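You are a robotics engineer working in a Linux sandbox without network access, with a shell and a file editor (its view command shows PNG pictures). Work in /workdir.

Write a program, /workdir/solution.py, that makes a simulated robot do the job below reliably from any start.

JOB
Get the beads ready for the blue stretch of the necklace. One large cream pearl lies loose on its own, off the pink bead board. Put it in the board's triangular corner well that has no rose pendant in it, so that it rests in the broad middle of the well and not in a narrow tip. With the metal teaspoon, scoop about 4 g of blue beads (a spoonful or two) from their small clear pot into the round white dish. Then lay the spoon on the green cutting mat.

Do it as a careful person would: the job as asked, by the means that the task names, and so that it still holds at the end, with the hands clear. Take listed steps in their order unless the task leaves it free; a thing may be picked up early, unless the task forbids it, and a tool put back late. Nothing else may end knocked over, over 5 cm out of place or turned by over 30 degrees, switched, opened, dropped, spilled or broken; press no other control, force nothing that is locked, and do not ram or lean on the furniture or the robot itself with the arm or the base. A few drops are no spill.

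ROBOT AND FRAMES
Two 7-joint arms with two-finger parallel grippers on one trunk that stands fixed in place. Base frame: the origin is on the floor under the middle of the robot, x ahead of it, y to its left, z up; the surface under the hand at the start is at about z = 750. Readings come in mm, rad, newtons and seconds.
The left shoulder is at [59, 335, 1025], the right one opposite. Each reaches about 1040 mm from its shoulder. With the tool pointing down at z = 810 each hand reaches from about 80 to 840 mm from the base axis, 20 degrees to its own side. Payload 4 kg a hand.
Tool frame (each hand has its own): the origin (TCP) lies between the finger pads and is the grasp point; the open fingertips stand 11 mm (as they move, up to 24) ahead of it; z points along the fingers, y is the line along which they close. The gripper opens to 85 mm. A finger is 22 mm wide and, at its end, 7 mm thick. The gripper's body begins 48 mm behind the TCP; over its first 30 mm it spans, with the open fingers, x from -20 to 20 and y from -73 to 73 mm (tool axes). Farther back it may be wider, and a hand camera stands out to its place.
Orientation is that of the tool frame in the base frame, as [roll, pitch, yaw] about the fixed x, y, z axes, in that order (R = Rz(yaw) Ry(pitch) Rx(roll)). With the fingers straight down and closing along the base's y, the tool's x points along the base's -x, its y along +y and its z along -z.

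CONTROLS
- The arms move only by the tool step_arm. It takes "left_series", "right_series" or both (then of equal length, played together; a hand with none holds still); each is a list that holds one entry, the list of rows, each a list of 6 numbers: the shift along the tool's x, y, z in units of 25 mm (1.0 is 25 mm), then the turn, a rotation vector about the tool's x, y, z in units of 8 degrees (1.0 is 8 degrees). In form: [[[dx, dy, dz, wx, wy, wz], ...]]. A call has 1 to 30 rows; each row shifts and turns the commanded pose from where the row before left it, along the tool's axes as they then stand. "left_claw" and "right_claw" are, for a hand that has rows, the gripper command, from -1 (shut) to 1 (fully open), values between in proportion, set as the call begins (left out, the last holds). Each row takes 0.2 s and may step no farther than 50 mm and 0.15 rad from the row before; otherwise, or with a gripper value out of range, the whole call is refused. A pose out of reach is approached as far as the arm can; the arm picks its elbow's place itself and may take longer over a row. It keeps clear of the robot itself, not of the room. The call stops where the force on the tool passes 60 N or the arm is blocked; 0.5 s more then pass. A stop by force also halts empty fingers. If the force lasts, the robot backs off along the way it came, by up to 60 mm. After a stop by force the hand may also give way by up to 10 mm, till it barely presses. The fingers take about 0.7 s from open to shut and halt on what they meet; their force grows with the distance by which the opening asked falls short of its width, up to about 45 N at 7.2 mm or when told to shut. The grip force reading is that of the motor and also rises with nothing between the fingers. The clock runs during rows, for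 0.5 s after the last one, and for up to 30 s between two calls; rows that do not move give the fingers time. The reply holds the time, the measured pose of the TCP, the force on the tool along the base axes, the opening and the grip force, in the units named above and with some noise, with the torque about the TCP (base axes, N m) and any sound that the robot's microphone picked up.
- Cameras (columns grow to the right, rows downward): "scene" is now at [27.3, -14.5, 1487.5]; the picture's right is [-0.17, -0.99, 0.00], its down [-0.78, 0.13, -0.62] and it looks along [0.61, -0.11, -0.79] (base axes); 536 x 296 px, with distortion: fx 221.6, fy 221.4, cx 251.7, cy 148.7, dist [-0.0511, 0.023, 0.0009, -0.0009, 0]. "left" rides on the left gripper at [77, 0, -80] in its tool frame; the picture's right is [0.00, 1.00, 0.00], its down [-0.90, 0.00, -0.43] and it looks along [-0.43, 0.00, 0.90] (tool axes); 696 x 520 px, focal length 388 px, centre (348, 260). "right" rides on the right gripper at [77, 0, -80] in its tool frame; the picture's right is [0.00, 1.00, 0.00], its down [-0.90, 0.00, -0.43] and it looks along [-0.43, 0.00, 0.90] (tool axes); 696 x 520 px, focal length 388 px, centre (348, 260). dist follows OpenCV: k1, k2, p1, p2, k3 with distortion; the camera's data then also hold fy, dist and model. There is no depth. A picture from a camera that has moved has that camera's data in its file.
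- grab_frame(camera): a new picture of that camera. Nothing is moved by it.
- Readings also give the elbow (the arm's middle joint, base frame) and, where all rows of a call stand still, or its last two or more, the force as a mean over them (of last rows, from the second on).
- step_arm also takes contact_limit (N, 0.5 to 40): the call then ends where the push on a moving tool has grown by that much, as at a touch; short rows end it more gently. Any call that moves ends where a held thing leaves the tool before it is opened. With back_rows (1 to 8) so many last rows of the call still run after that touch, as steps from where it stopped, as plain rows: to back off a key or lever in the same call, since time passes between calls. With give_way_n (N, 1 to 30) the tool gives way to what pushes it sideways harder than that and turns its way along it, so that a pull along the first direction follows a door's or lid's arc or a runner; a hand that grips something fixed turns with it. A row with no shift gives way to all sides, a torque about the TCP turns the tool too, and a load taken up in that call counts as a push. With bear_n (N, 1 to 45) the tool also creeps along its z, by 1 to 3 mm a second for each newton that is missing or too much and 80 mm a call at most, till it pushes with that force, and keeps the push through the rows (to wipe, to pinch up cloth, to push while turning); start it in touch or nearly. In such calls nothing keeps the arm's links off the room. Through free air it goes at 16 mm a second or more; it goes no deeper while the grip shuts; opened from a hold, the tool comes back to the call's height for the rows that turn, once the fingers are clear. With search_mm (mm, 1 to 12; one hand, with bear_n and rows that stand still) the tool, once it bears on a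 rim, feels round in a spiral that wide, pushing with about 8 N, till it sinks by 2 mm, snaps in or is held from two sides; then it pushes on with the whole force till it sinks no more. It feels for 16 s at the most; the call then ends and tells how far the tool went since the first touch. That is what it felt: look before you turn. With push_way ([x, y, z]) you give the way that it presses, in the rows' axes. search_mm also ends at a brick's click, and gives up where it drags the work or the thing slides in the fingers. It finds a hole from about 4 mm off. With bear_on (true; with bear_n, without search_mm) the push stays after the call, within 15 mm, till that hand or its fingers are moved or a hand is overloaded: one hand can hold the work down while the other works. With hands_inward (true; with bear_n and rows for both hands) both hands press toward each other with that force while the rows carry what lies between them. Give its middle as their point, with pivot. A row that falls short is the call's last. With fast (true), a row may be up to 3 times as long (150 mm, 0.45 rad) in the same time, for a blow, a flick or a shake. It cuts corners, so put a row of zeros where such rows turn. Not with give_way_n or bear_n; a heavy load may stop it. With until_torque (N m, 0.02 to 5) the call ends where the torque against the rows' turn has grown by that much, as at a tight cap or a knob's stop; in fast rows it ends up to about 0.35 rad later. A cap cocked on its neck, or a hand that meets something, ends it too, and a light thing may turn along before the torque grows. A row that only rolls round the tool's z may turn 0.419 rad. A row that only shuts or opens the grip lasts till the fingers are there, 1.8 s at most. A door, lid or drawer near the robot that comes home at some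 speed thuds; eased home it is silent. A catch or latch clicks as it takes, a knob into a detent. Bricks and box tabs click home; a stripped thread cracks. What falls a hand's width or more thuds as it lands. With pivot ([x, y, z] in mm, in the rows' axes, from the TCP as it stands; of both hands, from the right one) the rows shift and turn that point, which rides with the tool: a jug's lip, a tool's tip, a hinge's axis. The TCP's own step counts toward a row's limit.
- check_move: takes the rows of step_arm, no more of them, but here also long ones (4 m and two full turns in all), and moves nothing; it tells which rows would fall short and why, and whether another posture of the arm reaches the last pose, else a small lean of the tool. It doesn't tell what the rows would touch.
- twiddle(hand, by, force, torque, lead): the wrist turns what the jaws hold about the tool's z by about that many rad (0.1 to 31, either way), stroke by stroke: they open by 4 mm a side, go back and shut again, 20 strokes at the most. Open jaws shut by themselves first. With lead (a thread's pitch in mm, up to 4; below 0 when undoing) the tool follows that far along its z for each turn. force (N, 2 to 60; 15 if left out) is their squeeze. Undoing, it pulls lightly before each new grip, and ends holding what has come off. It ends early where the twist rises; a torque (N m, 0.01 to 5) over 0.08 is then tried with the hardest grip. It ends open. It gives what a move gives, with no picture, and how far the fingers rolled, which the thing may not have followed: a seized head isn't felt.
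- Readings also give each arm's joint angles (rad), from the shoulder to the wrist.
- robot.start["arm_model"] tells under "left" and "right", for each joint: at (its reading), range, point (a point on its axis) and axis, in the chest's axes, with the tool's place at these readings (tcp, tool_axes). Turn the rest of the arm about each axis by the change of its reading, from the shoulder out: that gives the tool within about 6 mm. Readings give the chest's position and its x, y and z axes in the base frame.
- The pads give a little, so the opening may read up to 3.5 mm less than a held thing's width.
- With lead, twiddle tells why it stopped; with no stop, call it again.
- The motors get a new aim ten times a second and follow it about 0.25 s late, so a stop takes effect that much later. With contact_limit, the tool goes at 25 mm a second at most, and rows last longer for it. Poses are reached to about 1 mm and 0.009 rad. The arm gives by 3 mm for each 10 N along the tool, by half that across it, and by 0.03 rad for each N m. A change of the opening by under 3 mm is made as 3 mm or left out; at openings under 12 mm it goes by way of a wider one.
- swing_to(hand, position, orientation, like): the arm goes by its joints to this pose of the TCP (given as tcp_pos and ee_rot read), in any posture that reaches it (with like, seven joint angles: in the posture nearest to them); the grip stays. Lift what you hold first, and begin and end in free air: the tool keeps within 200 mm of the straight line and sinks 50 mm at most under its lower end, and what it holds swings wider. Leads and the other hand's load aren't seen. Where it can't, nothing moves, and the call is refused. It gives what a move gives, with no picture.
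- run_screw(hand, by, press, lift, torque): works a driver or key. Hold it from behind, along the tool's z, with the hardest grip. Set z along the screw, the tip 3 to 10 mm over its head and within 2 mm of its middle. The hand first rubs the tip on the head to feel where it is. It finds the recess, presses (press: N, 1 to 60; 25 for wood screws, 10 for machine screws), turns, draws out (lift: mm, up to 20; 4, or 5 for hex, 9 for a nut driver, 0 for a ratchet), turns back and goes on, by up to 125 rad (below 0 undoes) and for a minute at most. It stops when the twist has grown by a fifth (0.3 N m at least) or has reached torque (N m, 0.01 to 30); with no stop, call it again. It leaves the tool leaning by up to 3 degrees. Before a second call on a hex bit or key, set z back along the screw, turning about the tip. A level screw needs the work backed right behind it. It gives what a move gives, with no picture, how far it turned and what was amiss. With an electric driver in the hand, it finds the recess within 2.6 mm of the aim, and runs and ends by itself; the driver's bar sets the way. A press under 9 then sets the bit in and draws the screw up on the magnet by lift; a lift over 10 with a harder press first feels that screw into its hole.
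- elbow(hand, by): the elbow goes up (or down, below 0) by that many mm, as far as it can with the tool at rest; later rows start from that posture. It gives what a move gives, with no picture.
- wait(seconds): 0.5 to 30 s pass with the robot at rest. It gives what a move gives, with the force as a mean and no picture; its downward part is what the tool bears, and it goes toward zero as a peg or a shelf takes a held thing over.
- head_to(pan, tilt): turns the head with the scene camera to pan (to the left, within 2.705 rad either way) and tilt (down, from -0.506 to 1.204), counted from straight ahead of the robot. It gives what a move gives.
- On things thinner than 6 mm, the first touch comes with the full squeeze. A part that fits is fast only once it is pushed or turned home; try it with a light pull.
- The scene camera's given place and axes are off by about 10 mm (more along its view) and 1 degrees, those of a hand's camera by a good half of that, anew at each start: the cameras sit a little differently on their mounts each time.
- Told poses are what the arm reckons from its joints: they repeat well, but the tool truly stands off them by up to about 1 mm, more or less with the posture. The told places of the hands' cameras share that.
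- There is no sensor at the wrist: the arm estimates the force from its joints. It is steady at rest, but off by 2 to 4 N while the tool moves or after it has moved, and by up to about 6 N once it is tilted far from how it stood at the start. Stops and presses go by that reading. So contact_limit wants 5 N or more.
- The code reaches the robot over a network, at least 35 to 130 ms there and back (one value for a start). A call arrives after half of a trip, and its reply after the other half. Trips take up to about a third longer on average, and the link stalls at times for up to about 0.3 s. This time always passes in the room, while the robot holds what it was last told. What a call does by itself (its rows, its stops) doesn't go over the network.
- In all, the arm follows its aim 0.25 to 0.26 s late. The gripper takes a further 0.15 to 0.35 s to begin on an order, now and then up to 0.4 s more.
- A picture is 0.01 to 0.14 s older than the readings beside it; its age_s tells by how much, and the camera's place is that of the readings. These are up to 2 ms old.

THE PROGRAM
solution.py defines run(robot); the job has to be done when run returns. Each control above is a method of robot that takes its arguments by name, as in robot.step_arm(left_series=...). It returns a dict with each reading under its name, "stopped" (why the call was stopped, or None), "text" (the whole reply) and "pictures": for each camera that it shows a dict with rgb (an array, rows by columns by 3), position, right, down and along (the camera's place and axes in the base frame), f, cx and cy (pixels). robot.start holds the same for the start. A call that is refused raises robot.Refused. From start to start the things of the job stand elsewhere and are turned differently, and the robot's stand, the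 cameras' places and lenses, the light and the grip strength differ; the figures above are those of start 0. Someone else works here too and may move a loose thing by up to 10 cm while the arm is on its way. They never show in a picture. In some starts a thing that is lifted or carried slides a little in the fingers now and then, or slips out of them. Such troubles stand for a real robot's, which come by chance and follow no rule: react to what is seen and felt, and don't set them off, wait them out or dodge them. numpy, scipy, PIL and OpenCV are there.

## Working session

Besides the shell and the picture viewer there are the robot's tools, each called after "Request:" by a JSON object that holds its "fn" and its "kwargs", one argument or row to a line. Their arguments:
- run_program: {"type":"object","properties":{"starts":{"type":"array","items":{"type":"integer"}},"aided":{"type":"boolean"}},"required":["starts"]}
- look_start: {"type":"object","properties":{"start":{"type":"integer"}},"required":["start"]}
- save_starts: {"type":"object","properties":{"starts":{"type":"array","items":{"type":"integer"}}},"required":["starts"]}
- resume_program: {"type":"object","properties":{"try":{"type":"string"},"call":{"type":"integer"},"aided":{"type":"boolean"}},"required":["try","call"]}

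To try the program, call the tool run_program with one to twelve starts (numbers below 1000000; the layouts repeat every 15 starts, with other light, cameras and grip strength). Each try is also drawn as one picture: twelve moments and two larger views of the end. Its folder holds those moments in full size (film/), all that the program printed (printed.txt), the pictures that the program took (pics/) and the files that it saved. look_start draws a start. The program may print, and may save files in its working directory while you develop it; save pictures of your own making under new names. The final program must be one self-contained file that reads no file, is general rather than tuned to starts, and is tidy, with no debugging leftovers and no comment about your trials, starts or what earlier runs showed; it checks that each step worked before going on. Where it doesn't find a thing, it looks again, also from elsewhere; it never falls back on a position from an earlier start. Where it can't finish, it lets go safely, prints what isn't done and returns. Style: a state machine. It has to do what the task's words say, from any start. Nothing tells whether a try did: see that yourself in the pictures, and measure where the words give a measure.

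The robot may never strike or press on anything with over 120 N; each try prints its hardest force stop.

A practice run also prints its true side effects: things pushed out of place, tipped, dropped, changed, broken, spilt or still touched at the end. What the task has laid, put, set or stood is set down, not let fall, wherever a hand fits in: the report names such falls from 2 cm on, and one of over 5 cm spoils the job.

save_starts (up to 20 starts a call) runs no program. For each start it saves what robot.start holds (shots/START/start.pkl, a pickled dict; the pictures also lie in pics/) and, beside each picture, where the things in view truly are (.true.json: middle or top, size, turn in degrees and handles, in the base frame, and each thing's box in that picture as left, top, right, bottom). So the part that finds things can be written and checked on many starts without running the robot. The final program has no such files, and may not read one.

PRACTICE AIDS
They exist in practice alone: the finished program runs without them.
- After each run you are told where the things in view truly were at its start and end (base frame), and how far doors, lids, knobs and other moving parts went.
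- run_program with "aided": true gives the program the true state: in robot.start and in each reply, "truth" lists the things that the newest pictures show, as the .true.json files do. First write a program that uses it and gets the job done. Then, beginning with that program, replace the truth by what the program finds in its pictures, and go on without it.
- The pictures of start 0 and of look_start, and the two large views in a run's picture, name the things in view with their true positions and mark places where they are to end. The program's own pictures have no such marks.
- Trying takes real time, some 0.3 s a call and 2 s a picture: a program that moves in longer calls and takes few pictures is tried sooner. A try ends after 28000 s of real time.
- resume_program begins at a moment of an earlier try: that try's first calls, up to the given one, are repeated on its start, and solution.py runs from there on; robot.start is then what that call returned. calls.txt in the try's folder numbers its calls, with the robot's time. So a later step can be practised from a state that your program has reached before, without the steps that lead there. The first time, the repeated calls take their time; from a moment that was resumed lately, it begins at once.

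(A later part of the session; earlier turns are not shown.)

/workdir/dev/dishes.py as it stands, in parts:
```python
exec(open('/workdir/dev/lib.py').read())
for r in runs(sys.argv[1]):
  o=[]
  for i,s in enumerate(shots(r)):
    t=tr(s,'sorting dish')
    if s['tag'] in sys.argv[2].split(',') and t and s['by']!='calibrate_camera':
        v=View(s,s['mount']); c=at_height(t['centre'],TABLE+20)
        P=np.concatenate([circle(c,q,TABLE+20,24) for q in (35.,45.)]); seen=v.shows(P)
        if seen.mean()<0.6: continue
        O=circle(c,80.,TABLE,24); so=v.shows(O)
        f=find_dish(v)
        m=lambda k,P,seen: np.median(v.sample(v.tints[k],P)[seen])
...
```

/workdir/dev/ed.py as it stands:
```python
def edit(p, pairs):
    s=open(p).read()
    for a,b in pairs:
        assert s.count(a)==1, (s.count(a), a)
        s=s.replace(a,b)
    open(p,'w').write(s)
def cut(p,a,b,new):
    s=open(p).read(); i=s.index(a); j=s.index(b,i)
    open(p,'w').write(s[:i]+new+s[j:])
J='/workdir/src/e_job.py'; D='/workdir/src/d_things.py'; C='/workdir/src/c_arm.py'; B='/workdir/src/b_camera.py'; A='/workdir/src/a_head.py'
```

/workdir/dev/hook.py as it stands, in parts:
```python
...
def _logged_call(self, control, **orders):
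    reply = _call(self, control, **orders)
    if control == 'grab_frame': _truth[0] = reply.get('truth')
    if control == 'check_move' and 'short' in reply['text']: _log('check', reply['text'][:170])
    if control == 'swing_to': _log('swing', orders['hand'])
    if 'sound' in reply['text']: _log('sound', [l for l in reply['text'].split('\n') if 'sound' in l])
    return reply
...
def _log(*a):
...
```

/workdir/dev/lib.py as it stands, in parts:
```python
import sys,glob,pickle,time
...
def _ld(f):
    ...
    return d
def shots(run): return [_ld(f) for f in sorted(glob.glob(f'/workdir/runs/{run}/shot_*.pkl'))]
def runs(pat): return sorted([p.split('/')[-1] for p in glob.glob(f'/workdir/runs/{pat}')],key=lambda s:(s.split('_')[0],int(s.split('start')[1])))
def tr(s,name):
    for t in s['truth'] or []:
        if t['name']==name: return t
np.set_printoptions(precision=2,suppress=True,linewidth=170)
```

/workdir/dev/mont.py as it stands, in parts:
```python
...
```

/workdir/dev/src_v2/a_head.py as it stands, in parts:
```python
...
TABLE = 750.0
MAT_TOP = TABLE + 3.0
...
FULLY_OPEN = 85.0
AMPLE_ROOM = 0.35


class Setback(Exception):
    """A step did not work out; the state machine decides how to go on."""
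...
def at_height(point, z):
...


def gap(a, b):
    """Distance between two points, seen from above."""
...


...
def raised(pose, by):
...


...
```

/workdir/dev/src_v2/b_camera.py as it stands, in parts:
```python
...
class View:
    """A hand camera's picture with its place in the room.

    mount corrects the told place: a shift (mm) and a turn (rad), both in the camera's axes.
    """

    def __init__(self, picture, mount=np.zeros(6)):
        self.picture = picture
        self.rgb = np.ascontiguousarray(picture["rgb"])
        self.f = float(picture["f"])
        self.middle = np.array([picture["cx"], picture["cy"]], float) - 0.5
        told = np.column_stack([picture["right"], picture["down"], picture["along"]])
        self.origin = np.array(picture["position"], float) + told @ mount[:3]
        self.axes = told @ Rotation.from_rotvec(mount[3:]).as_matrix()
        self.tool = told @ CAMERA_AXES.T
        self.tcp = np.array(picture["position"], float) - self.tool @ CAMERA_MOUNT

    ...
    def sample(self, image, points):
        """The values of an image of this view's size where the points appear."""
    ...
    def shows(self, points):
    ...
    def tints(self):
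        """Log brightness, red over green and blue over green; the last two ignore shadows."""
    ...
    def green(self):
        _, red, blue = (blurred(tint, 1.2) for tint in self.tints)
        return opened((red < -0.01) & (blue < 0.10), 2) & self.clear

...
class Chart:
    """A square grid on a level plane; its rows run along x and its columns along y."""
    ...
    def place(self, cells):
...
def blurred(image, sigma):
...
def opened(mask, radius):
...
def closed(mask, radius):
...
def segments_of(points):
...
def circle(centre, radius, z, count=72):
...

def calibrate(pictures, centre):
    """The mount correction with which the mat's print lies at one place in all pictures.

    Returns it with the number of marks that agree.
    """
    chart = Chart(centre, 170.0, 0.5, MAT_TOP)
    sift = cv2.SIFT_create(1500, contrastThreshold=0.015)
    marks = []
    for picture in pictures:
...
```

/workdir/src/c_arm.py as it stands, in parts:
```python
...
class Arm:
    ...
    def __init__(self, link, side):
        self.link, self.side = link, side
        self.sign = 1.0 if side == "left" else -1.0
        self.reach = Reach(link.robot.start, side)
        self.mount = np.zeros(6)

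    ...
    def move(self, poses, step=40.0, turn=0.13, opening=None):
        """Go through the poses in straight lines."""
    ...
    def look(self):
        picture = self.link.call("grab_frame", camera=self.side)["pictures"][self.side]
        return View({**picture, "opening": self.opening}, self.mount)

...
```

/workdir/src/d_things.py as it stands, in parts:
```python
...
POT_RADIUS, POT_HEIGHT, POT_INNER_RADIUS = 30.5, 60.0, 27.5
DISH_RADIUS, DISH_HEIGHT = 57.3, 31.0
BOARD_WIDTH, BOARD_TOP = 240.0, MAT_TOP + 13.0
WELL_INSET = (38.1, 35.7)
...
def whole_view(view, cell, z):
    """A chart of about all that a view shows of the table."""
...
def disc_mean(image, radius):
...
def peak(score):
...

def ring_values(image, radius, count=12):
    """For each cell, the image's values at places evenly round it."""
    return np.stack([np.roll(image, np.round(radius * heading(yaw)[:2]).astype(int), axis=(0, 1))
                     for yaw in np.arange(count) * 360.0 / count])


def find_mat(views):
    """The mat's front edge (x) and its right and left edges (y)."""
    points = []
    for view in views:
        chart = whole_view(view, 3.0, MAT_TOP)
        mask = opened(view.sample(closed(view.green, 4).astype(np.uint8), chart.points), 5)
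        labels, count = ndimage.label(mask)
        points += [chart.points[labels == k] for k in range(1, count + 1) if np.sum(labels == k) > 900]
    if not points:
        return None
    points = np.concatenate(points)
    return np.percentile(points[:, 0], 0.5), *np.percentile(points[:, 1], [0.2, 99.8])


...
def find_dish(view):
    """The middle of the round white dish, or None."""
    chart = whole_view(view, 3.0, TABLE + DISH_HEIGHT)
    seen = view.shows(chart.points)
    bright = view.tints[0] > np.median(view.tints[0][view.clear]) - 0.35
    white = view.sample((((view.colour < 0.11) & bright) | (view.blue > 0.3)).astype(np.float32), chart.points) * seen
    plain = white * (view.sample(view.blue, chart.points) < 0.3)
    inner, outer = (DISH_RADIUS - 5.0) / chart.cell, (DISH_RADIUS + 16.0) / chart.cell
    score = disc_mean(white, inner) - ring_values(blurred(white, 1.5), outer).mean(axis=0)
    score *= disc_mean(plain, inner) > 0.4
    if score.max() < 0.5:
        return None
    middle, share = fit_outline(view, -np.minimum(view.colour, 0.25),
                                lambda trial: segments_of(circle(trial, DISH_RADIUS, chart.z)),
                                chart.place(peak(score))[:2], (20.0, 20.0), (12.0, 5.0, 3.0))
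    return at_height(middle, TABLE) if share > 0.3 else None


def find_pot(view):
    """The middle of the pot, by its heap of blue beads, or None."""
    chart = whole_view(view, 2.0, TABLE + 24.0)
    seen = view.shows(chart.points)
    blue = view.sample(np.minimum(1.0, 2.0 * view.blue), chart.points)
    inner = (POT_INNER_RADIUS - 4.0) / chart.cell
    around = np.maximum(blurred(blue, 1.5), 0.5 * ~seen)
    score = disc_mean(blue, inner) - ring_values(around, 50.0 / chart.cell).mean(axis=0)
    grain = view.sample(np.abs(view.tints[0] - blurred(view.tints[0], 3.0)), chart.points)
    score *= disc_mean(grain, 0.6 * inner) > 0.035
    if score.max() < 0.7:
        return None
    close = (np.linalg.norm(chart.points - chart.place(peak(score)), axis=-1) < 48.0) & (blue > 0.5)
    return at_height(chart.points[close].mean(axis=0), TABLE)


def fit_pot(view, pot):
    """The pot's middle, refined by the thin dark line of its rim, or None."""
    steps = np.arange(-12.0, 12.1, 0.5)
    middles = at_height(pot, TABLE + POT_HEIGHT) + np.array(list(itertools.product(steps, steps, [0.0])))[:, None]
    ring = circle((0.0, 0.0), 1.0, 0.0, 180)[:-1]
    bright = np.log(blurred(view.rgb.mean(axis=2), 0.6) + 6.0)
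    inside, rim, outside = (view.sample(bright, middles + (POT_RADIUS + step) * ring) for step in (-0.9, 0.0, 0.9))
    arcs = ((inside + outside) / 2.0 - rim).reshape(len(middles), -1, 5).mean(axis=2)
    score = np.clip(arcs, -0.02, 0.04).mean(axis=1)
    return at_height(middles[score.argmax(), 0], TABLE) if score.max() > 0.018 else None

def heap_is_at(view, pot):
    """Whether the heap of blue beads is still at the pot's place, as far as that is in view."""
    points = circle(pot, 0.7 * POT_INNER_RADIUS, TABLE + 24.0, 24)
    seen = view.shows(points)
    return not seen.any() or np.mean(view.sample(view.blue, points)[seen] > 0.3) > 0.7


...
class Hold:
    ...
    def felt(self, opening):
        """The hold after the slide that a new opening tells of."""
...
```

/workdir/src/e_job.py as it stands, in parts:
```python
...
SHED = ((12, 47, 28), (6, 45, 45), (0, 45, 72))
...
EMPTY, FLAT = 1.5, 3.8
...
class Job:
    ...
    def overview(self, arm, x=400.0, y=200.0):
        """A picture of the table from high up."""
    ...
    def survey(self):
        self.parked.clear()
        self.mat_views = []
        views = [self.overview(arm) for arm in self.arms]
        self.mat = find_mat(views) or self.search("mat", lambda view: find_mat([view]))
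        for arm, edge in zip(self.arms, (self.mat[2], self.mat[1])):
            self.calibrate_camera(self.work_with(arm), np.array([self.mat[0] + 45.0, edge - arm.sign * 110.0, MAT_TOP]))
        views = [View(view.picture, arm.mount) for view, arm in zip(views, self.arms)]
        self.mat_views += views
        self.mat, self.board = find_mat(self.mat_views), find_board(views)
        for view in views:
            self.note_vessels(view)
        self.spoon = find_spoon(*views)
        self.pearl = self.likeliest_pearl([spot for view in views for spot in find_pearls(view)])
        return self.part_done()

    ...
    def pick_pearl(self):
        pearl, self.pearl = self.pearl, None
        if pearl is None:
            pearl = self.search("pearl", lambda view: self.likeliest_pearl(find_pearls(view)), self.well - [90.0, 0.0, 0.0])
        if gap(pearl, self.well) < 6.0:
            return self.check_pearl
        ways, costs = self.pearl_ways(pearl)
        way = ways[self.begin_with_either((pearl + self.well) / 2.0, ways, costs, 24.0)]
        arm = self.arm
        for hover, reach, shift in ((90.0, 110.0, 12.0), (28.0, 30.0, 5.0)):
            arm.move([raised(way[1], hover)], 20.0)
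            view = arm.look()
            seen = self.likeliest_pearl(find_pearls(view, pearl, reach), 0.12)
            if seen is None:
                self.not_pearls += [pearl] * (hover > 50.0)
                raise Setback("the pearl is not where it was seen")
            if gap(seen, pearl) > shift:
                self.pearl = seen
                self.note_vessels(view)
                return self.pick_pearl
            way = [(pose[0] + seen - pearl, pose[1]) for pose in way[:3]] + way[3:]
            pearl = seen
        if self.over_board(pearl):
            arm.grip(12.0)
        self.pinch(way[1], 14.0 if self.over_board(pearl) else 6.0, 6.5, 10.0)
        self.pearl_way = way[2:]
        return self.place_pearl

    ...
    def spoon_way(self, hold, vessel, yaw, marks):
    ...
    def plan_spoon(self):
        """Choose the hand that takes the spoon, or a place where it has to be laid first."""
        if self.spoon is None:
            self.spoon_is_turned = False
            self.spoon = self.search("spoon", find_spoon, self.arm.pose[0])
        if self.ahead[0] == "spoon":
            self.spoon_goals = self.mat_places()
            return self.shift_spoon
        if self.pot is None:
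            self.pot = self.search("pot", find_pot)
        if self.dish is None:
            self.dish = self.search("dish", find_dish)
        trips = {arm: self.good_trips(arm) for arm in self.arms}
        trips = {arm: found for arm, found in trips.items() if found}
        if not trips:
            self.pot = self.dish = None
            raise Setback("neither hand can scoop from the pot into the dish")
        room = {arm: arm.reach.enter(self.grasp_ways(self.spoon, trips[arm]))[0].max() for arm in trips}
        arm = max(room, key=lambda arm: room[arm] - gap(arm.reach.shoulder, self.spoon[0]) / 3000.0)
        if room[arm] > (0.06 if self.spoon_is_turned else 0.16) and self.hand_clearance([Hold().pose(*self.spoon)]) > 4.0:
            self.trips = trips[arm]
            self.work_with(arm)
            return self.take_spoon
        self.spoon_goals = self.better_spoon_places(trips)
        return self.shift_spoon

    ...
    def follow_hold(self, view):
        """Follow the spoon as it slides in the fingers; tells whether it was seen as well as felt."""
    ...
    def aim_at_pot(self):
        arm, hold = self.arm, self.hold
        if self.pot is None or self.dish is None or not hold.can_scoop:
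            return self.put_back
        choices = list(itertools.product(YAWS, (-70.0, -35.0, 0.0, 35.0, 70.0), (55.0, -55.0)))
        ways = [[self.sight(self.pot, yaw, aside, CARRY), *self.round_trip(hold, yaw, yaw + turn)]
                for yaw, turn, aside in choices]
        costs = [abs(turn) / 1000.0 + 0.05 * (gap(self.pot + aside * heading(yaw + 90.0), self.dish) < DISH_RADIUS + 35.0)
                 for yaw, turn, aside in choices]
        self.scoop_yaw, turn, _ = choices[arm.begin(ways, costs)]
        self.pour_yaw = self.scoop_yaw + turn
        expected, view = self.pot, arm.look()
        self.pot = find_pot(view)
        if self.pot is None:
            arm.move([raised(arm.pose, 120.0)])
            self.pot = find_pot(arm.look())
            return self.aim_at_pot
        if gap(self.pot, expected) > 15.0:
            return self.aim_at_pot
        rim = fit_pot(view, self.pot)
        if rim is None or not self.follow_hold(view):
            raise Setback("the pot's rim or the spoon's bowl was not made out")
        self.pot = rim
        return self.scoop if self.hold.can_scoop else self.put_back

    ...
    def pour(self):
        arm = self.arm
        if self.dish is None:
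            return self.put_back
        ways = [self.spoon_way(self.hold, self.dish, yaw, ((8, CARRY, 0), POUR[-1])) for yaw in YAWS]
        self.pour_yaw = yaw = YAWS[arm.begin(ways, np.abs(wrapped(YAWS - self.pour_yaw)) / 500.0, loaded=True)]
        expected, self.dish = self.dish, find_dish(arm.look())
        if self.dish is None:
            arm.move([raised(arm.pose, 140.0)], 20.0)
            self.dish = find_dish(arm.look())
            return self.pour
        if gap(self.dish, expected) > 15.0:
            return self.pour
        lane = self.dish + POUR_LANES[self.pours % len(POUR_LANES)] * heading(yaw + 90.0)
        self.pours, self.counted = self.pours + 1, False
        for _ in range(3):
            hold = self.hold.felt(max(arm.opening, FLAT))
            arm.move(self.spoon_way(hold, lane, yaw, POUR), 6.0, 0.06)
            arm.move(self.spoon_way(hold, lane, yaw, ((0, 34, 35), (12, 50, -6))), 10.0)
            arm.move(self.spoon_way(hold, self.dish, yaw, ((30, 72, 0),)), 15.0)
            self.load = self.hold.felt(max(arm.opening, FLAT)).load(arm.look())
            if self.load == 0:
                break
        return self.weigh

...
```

View /tmp/a.png

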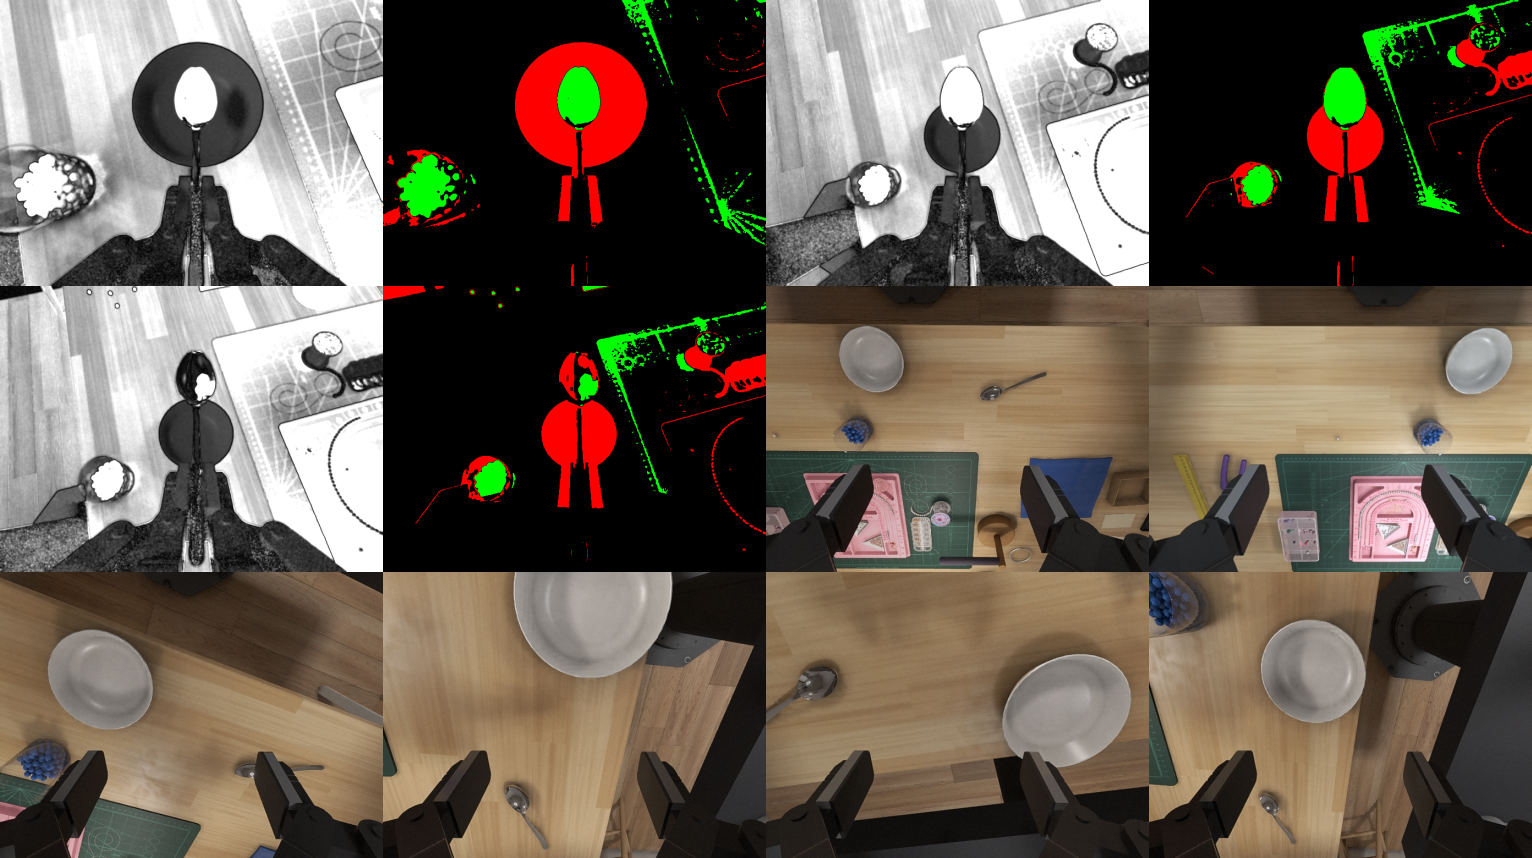

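```bash
cd /workdir; ls shots | wc -l; cat > /tmp/c.py <<'E'
exec(open('/workdir/dev/lib.py').read())
def wood(v):
    t=np.stack(v.tints[1:],-1)[v.clear&(v.tints[0]>np.median(v.tints[0][v.clear]))]
    return np.median(t,axis=0)
for r in runs('023_*')+runs('019_*'):
  o=[]
  for s in shots(r)[:2]:
    v=View(s); w=wood(v); out='%s wood(%.2f %.2f)'%(s['cam'][0],*w)
    for name,z,q in (('sorting dish',TABLE+20,30.),('cutting mat',MAT_TOP,None)):
        t=tr(s,name)
        if not t: continue
        P=circle(t['centre'],q,z,24) if q else at_height(t['centre'],z)+np.array([(-190,y,0) for y in range(-280,281,10)])
        seen=v.shows(P)
        if seen.sum()>8: out+=' %s(%.2f %.2f)'%(name[-4:],*[np.median(v.sample(v.tints[k],P)[seen])-w[k-1] for k in (1,2)])
    o.append(out)
  print(r[4:],' | '.join(o))
E
python3 /tmp/c.py
```

```text
20
start15 l wood(0.19 -0.29) dish(-0.16 0.24)  mat(-0.38 0.20) | r wood(0.24 -0.29) dish(-0.16 0.24)  mat(-0.43 0.18)
start16 l wood(0.19 -0.26) dish(-0.17 0.25)  mat(-0.39 0.18) | r wood(0.27 -0.31) dish(-0.17 0.25)  mat(-0.40 0.16)
start17 l wood(0.21 -0.27) dish(-0.16 0.24)  mat(-0.45 0.16) | r wood(0.19 -0.28) dish(-0.16 0.24)  mat(-0.38 0.18)
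start18 l wood(0.24 -0.30) dish(-0.15 0.25)  mat(-0.44 0.17) | r wood(0.21 -0.28) dish(-0.16 0.25)  mat(-0.36 0.18)
start19 l wood(0.16 -0.25) dish(-0.16 0.24)  mat(-0.40 0.18) | r wood(0.18 -0.27) dish(-0.16 0.24)  mat(-0.42 0.16)
start20 l wood(0.26 -0.33) dish(-0.15 0.24)  mat(-0.44 0.19) | r wood(0.22 -0.30) dish(-0.15 0.23)  mat(-0.41 0.19)
start21 l wood(0.23 -0.33) dish(-0.16 0.25)  mat(-0.43 0.18) | r wood(0.23 -0.31)  mat(-0.41 0.19)
start22 l wood(0.17 -0.27) dish(-0.14 0.24)  mat(-0.44 0.16) | r wood(0.12 -0.23) dish(-0.13 0.23)  mat(-0.39 0.17)
start0 l wood(0.24 -0.30) dish(-0.16 0.24)  mat(-0.37 0.17) | r wood(0.24 -0.25) dish(-0.17 0.24)  mat(-0.41 0.16)
start1 l wood(0.21 -0.31) dish(-0.18 0.26)  mat(-0.37 0.21) | r wood(0.23 -0.33) dish(-0.18 0.26)  mat(-0.42 0.19)
start2 l wood(0.26 -0.31) dish(-0.16 0.24)  mat(-0.49 0.17) | r wood(0.26 -0.32) dish(-0.16 0.24)  mat(-0.40 0.20)
start3 l wood(0.23 -0.33) dish(-0.16 0.27)  mat(-0.46 0.18) | r wood(0.24 -0.34) dish(-0.16 0.27)  mat(-0.39 0.20)
start4 l wood(0.24 -0.30) dish(-0.16 0.23)  mat(-0.40 0.19) | r wood(0.21 -0.26) dish(-0.16 0.24)  mat(-0.41 0.19)
start7 l wood(0.21 -0.29) dish(-0.13 0.23)  mat(-0.40 0.18) | r wood(0.20 -0.30) dish(-0.13 0.23)  mat(-0.37 0.18)
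```

```bash
cd /workdir; python3 - <<'E'
exec(open('/workdir/dev/ed.py').read())
edit(B,[
('''    mount corrects the told place: a shift (mm) and a turn (rad), both in the camera's axes.
''','''    The picture also holds the fingers' opening and the gains that even out its colour cast.
    mount corrects the told place: a shift (mm) and a turn (rad), both in the camera's axes.
'''),
('self.rgb = np.ascontiguousarray(picture["rgb"])','self.rgb = (picture["rgb"] * picture["gains"]).astype(np.float32)'),
('(red < -0.01) & (blue < 0.10)','(red < -0.03) & (blue < 0.10)'),
('''def calibrate(pictures, centre):''','''def balanced(view):
    """The gains that give the table, which fills most of a view, the tints of wood."""
    bright, red, blue = (tint[view.clear] for tint in view.tints)
    lit = bright > np.median(bright)
    return view.picture["gains"] * np.exp([WOOD_TINTS[0] - np.median(red[lit]), 0.0, WOOD_TINTS[1] - np.median(blue[lit])])


def calibrate(pictures, centre):'''),
])
edit(A,[('AMPLE_ROOM = 0.35\n','AMPLE_ROOM = 0.35\nWOOD_TINTS = (0.22, -0.30)\n')])
edit(C,[
('self.mount = np.zeros(6)','self.mount, self.gains = np.zeros(6), np.ones(3)'),
('{**picture, "opening": self.opening}','{**picture, "opening": self.opening, "gains": self.gains}'),
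])
edit(J,[
('''        views = [self.overview(arm) for arm in self.arms]
''','''        views = []
        for arm in self.arms:
            view = self.overview(arm)
            arm.gains = balanced(view)
            views.append(View({**view.picture, "gains": arm.gains}))
'''),
])
edit(D,[
('''                                lambda trial: segments_of(circle(trial, DISH_RADIUS, chart.z)),
                                chart.place(peak(score))[:2], (20.0, 20.0), (12.0, 5.0, 3.0))
''','''                                lambda trial: segments_of(circle(trial, trial[2], chart.z)),
                                at_height(chart.place(peak(score)), DISH_RADIUS), (20.0, 20.0, 1.0), (12.0, 5.0, 3.0))
''')])
s=open('/workdir/dev/lib.py').read()
s=s.replace("def shots(run): return [_ld(f) for f in sorted(glob.glob(f'/workdir/runs/{run}/shot_*.pkl'))]",
'''def shots(run):
    S=[_ld(f) for f in sorted(glob.glob(f'/workdir/runs/{run}/shot_*.pkl'))]
    g={}
    for s in S:
        if s.get('cam') not in ('left','right'): continue
        if s['cam'] not in g: g[s['cam']]=balanced(View({**s,'gains':np.ones(3)}))
        s['gains']=g[s['cam']]
    return S''')
open('/workdir/dev/lib.py','w').write(s)
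E
cat > /tmp/p.py <<'E'
exec(open('/workdir/dev/lib.py').read())
def heap(view,pot):
    chart=Chart(pot,48.,0.75,TABLE+22.)
    red,_,blue=np.moveaxis(view.sample(blurred(view.rgb,.8),chart.points),2,0)
    isblue=view.sample(view.blue,chart.points)>0.95
    lit=(blue-1.15*red)*isblue
    m=opened(lit>0.5*np.percentile(lit[isblue],90),1.5)
    m=closed(m,8); lab,n=ndimage.label(m); m=lab==1+np.argmax(np.bincount(lab[m]-1))
    hull=cv2.convexHull(np.argwhere(m).astype(np.int32)); M=cv2.moments(hull)
    return chart.place([M['m10']/M['m00'],M['m01']/M['m00']]),np.sqrt(M['m00']/np.pi)*chart.cell
for r in runs('023_*')+runs('019_*'):
  o=[]
  for i,s in enumerate(shots(r)):
    t=tr(s,'pot of blue beads')
    if s['tag']=='aim_at_pot' and t and s['opening']>6.6:
        v=View(s,s['mount']); p=find_pot(v)
        if p is None: o.append(f'{i}:nopot'); continue
        rim=fit_pot(v,p); h,R=heap(v,p)
        o.append('%.1f/%s/%.1f(R%.0f)'%(gap(p,t['centre']),'--' if rim is None else '%.1f'%gap(rim,t['centre']),gap(h,t['centre']),R))
  print(r[4:],' '.join(o[:7]))
E
python3 /tmp/p.py; python3 dev/dishes.py '023_*' pour | cut -c1-75
```

```text
start15 0.6/0.2/1.6(R26) 0.4/0.4/1.5(R27) 0.6/1.1/1.6(R27)
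start16 2.9/2.8/3.3(R27)
start17 0.5/--/1.9(R26) 0.5/0.5/1.8(R26) 1.2/0.3/2.1(R27)
start18 0.3/0.3/0.8(R27) 1.1/1.1/2.2(R27) 1.1/1.4/2.2(R28) 1.5/1.2/2.3(R28)
start19 0.4/0.5/1.4(R27)
start20 1.0/1.0/1.9(R26) 0.8/1.3/1.8(R27)
start21 9.0/--/1.8(R27) 6.4/--/1.0(R27) 6.6/--/0.8(R27) 7.4/--/1.1(R27) 7.2/3.6/1.2(R27) 2.7/--/3.8(R27) 2.6/--/3.7(R27)
start22 
start0 2.3/1.4/1.9(R27) 2.2/1.5/2.7(R27)
start1 0.4/1.5/2.1(R26) 2.6/2.0/2.1(R27) 0.8/0.2/0.9(R27) 1.9/0.9/1.8(R27) 1.5/0.5/1.8(R27) 2.2/0.7/2.3(R27)
start2 2.8/0.9/2.6(R27)
start3 0.9/0.3/2.5(R26) 1.3/0.5/2.6(R28)
start4 0.6/0.6/1.7(R26)
start7 0.6/0.1/1.9(R26) 2.0/0.6/3.3(R27) 2.9/0.5/3.3(R28)
023_start15 4 fail 0 29:0 in(4.8 0.06 -0.06) out(4.6 0.22 -0.29) | 30:0 in(
023_start16 54 fail 0 23:1 in(5.2 0.06 -0.05) out(4.8 0.22 -0.29) | 24:1 in
023_start17 4 fail 0 25:1 in(5.0 0.06 -0.06) out(4.8 0.22 -0.25) | 26:1 in(
023_start18 6 fail 0 23:0 in(5.3 0.07 -0.05) out(5.2 0.20 -0.24) | 24:1 in(
023_start19 2 fail 0 30:1 in(5.0 0.06 -0.06) out(4.8 0.21 -0.22) | 31:1 in(
023_start20 4 fail 0 23:0 in(4.7 0.07 -0.07) out(4.6 0.23 -0.29) | 24:0 in(
023_start21 2 fail 0 32:2 in(5.0 0.06 -0.05) out(4.8 0.20 -0.22) | 33:1 in(
023_start22 0 fail 0 
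```

```bash
cd /workdir; python3 - <<'E'
s=open('/tmp/p.py').read()
s=s[:s.index('for r in runs')].replace('def heap(view,pot):','def heap(view,pot,z):').replace('TABLE+22.','TABLE+z')
s+='''
E={z:[] for z in (16.,19.,22.,25.,28.)}
for r in runs('023_*')+runs('019_*'):
  for i,s in enumerate(shots(r)):
    t=tr(s,'pot of blue beads')
    if s['tag']=='aim_at_pot' and t and s['opening']>6.6:
        v=View(s,s['mount']); p=find_pot(v)
        if p is not None:
            for z in E: E[z].append(gap(heap(v,p,z)[0],t['centre']))
for z in E: print(z,np.percentile(E[z],[50,80,95,100]))
'''
open('/tmp/p2.py','w').write(s)
E
python3 /tmp/p2.py
```

```text
16.0 [3.52 4.28 5.09 5.76]
19.0 [2.7  3.51 4.35 4.93]
22.0 [1.93 2.8  3.7  4.19]
25.0 [1.31 2.29 2.92 3.35]
28.0 [1.03 1.71 2.31 2.56]
```

```bash
cd /workdir; python3 - <<'E'
exec(open('/workdir/dev/ed.py').read())
cut(D,'def find_pot(view):','def heap_is_at','''def find_pot(view):
    """The middle of the pot, by its heap of blue beads, or None."""
    chart = whole_view(view, 2.0, HEAP_TOP)
    seen = view.shows(chart.points)
    blue = view.sample(np.minimum(1.0, 2.0 * view.blue), chart.points)
    inner = (POT_INNER_RADIUS - 4.0) / chart.cell
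    around = np.maximum(blurred(blue, 1.5), 0.5 * ~seen)
    score = disc_mean(blue, inner) - ring_values(around, 50.0 / chart.cell).mean(axis=0)
    grain = view.sample(np.abs(view.tints[0] - blurred(view.tints[0], 3.0)), chart.points)
    score *= disc_mean(grain, 0.6 * inner) > 0.035
    if score.max() < 0.7:
        return None
    chart = Chart(chart.place(peak(score)), 48.0, 0.75, HEAP_TOP)
    red, _, blue = np.moveaxis(view.sample(blurred(view.rgb, 0.8), chart.points), 2, 0)
    lit = (blue - 1.15 * red) * (view.sample(view.blue, chart.points) > 0.95)
    if np.sum(lit > 0.0) < 500:
        return None
    heap = largest(closed(opened(lit > 0.5 * np.percentile(lit[lit > 0.0], 90), 1.5), 8))
    if not heap.any():
        return None
    hull = cv2.moments(cv2.convexHull(np.argwhere(heap).astype(np.int32)))
    return at_height(chart.place([hull["m10"] / hull["m00"], hull["m01"] / hull["m00"]]), TABLE)


''')
edit(D,[
('DISH_RADIUS, DISH_HEIGHT = 57.3, 31.0\n','HEAP_TOP = TABLE + 29.0\nDISH_RADIUS, DISH_HEIGHT = 57.3, 31.0\n'),
('0.7 * POT_INNER_RADIUS, TABLE + 24.0, 24','0.7 * POT_INNER_RADIUS, HEAP_TOP - 5.0, 24'),
('''def ring_values(''','''def largest(mask):
    labels, count = ndimage.label(mask)
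    return labels == 1 + np.argmax(np.bincount(labels[mask] - 1)) if count else mask


def ring_values('''),
('''        labels, count = ndimage.label(mask)
        if count:
            points.append(chart.points[labels == 1 + np.argmax(np.bincount(labels[mask] - 1))])
''','''        if mask.any():
            points.append(chart.points[largest(mask)])
'''),
])
edit(J,[
('''        rim = fit_pot(view, self.pot)
        if rim is None or not self.follow_hold(view):
            raise Setback("the pot's rim or the spoon's bowl was not made out")
        self.pot = rim
''','''        if not self.follow_hold(view):
            raise Setback("the spoon's bowl was not made out")
'''),
('''        view = arm.look()
        self.follow_hold(view)
        rim = fit_pot(view, self.pot)
        self.pot = self.pot if rim is None else rim
''','''        self.hold = self.hold.felt(max(arm.opening, FLAT))
'''),
('''        if self.dish is None:
            return self.put_back
        ways = [self.spoon_way(self.hold, self.dish''','''        if self.dish is None:
            self.shed_dip = SHED[-1][2]
            return self.shed
        ways = [self.spoon_way(self.hold, self.dish'''),
('''            self.dish = find_dish(arm.look())
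            return self.pour
        if gap(self.dish, expected) > 15.0:
''','''            self.dish = find_dish(arm.look())
            arm.move([raised(arm.pose, -140.0)], 20.0)
        if self.dish is None or gap(self.dish, expected) > 15.0:
'''),
])
s=open('/workdir/dev/hook.py').read()
s=s.replace("    if control == 'swing_to'","""    if control == 'step_arm' and _job[0].picked_at is not None:
        k = _job[0].arm.side + '_gripper_width'
        if abs(reply[k] - self.readings[k]) > 0.2 and reply[k] < 11: _log('slide', self.readings[k], reply[k])
    if control == 'swing_to'""")
open('/workdir/dev/hook.py','w').write(s)
E
cat > dev/amt.sh <<'E'
#!/bin/bash
for r in /workdir/runs/$1; do echo -n "$(basename $r | cut -c5-): "; awk '$2=="load"{printf "L%s ",$3} $2=="dish"{printf "D%s ",$3} $2=="scoop"{printf "| S "} $2=="shed"{printf "s%s ",$NF} $2=="pour"{printf "P "} $2=="put_back"{printf "PB "} $2=="take_spoon"{printf "T "} $2=="shift_spoon"{printf "SH "} $2=="slide"{printf "~%s ",$4} $2=="SETBACK"{printf "! "} $2=="swing"{printf "sw "} $2=="check"{printf "x"} $2=="finish"{printf " end %s",$1}' $r/log.txt | cut -c1-${2:-260}; echo; done | grep -v '^$'
E
chmod +x dev/amt.sh; dev/amt.sh '023_*' 200
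cat > dev/pots.py <<'E'
exec(open('/workdir/dev/lib.py').read())
import collections
E=collections.defaultdict(list)
for r in runs(sys.argv[1]):
  for i,s in enumerate(shots(r)):
    t=tr(s,'pot of blue beads')
    if s['tag'] in('aim_at_pot','survey','plan_spoon','take_spoon') and t and s['by']!='calibrate_camera':
        v=View(s,s['mount']); p=find_pot(v)
        vis=v.shows(circle(t['centre'],25,HEAP_TOP,12)).mean()
        if vis>0.9: E[s['tag']].append(np.nan if p is None else gap(p,t['centre']))
        elif p is not None: E['partial'].append(gap(p,t['centre']))
for k,e in E.items(): print(k,len(e),'none',np.isnan(e).sum(),np.nanpercentile(e,[50,80,95,100]))
E
python3 dev/pots.py '0[12][93]_start[0-47]*'
```

```text
start15: ! T ! T T | S L11 L0 P D11 D11 PB T L0 | S L5 L0 P D17 D17  end 307.2
start16: sw sw T | S L9 P P PB T L6 P P PB T L6 P P PB T L6 P P PB T ! PB ! T T L2 P P P P P P P P P PB ! T ! T T L2 P P P PB T L1 P P P P P P P P P P P P P P PB T  end 804.1
start17: T ! L0 | S L9 L0 P D10 D10 | S L8 s36.0 L6 L0 P D18 D18  end 200.6
start18: T | S L9 L0 P D9 D9 ! | S L0 PB T L0 | S L9 s36.0 L5 L0 P D15 D15 | S L4 L0 P D20 D20  end 286.0
start19: ! T T ! T | S L14 L0 P D16 D16  end 239.7
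start20: T | S L9 L0 P D12 D12 | S L14 s39.0 L4 L0 P D16 D16  end 200.4
start21: T ! L0 ! L0 ! PB T | S L12 L0 P D14 D15 | S L8 s43.0 L8 s45.5 L8 s48.0 L0 ! L0 ! L0 ! PB T L0 ! L0 ! L0 ! PB SH  end 354.3
start22: ! ! ! ! ! ! ! ! !  end 285.7
survey 38 none 1 [ 9.    9.7  13.82 14.97]
aim_at_pot 51 none 0 [1.16 1.74 2.2  2.27]
plan_spoon 35 none 19 [3.23 8.12 8.48 9.04]
partial 3 none 0 [422.   422.53 422.79 422.88]
```

```bash
cd /workdir && wc -l src/*.py && ls dev && ls -d runs/* 2>/dev/null | tail -20; ls
```

```text
  107 src/a_head.py
  221 src/b_camera.py
  222 src/c_arm.py
  338 src/d_things.py
  718 src/e_job.py
 1606 total
amt.sh
base.py
build.sh
crops.py
dishes.py
e1.py
e10.py
e11.py
e12.py
e13.py
e2.py
e20.py
e3.py
e4.py
e5.py
e6.py
e7.py
e8.py
e9.py
ed.py
holds.py
hook.py
lib.py
loads.py
log.sh
mont.py
mounts.pkl
own.py
pots.py
reach.py
side.py
sp.py
src_v1
src_v2
x_body.py
x_level.py
runs/017_start7
runs/018_start13
runs/018_start5
runs/019_start0
runs/019_start1
runs/019_start2
runs/019_start3
runs/019_start4
runs/019_start7
runs/020_start1
runs/021_start1
runs/022_start1
runs/023_start15
runs/023_start16
runs/023_start17
runs/023_start18
runs/023_start19
runs/023_start20
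runs/023_start21
runs/023_start22
__pycache__
dev
pics
runs
shots
solution.py
src
start0
```

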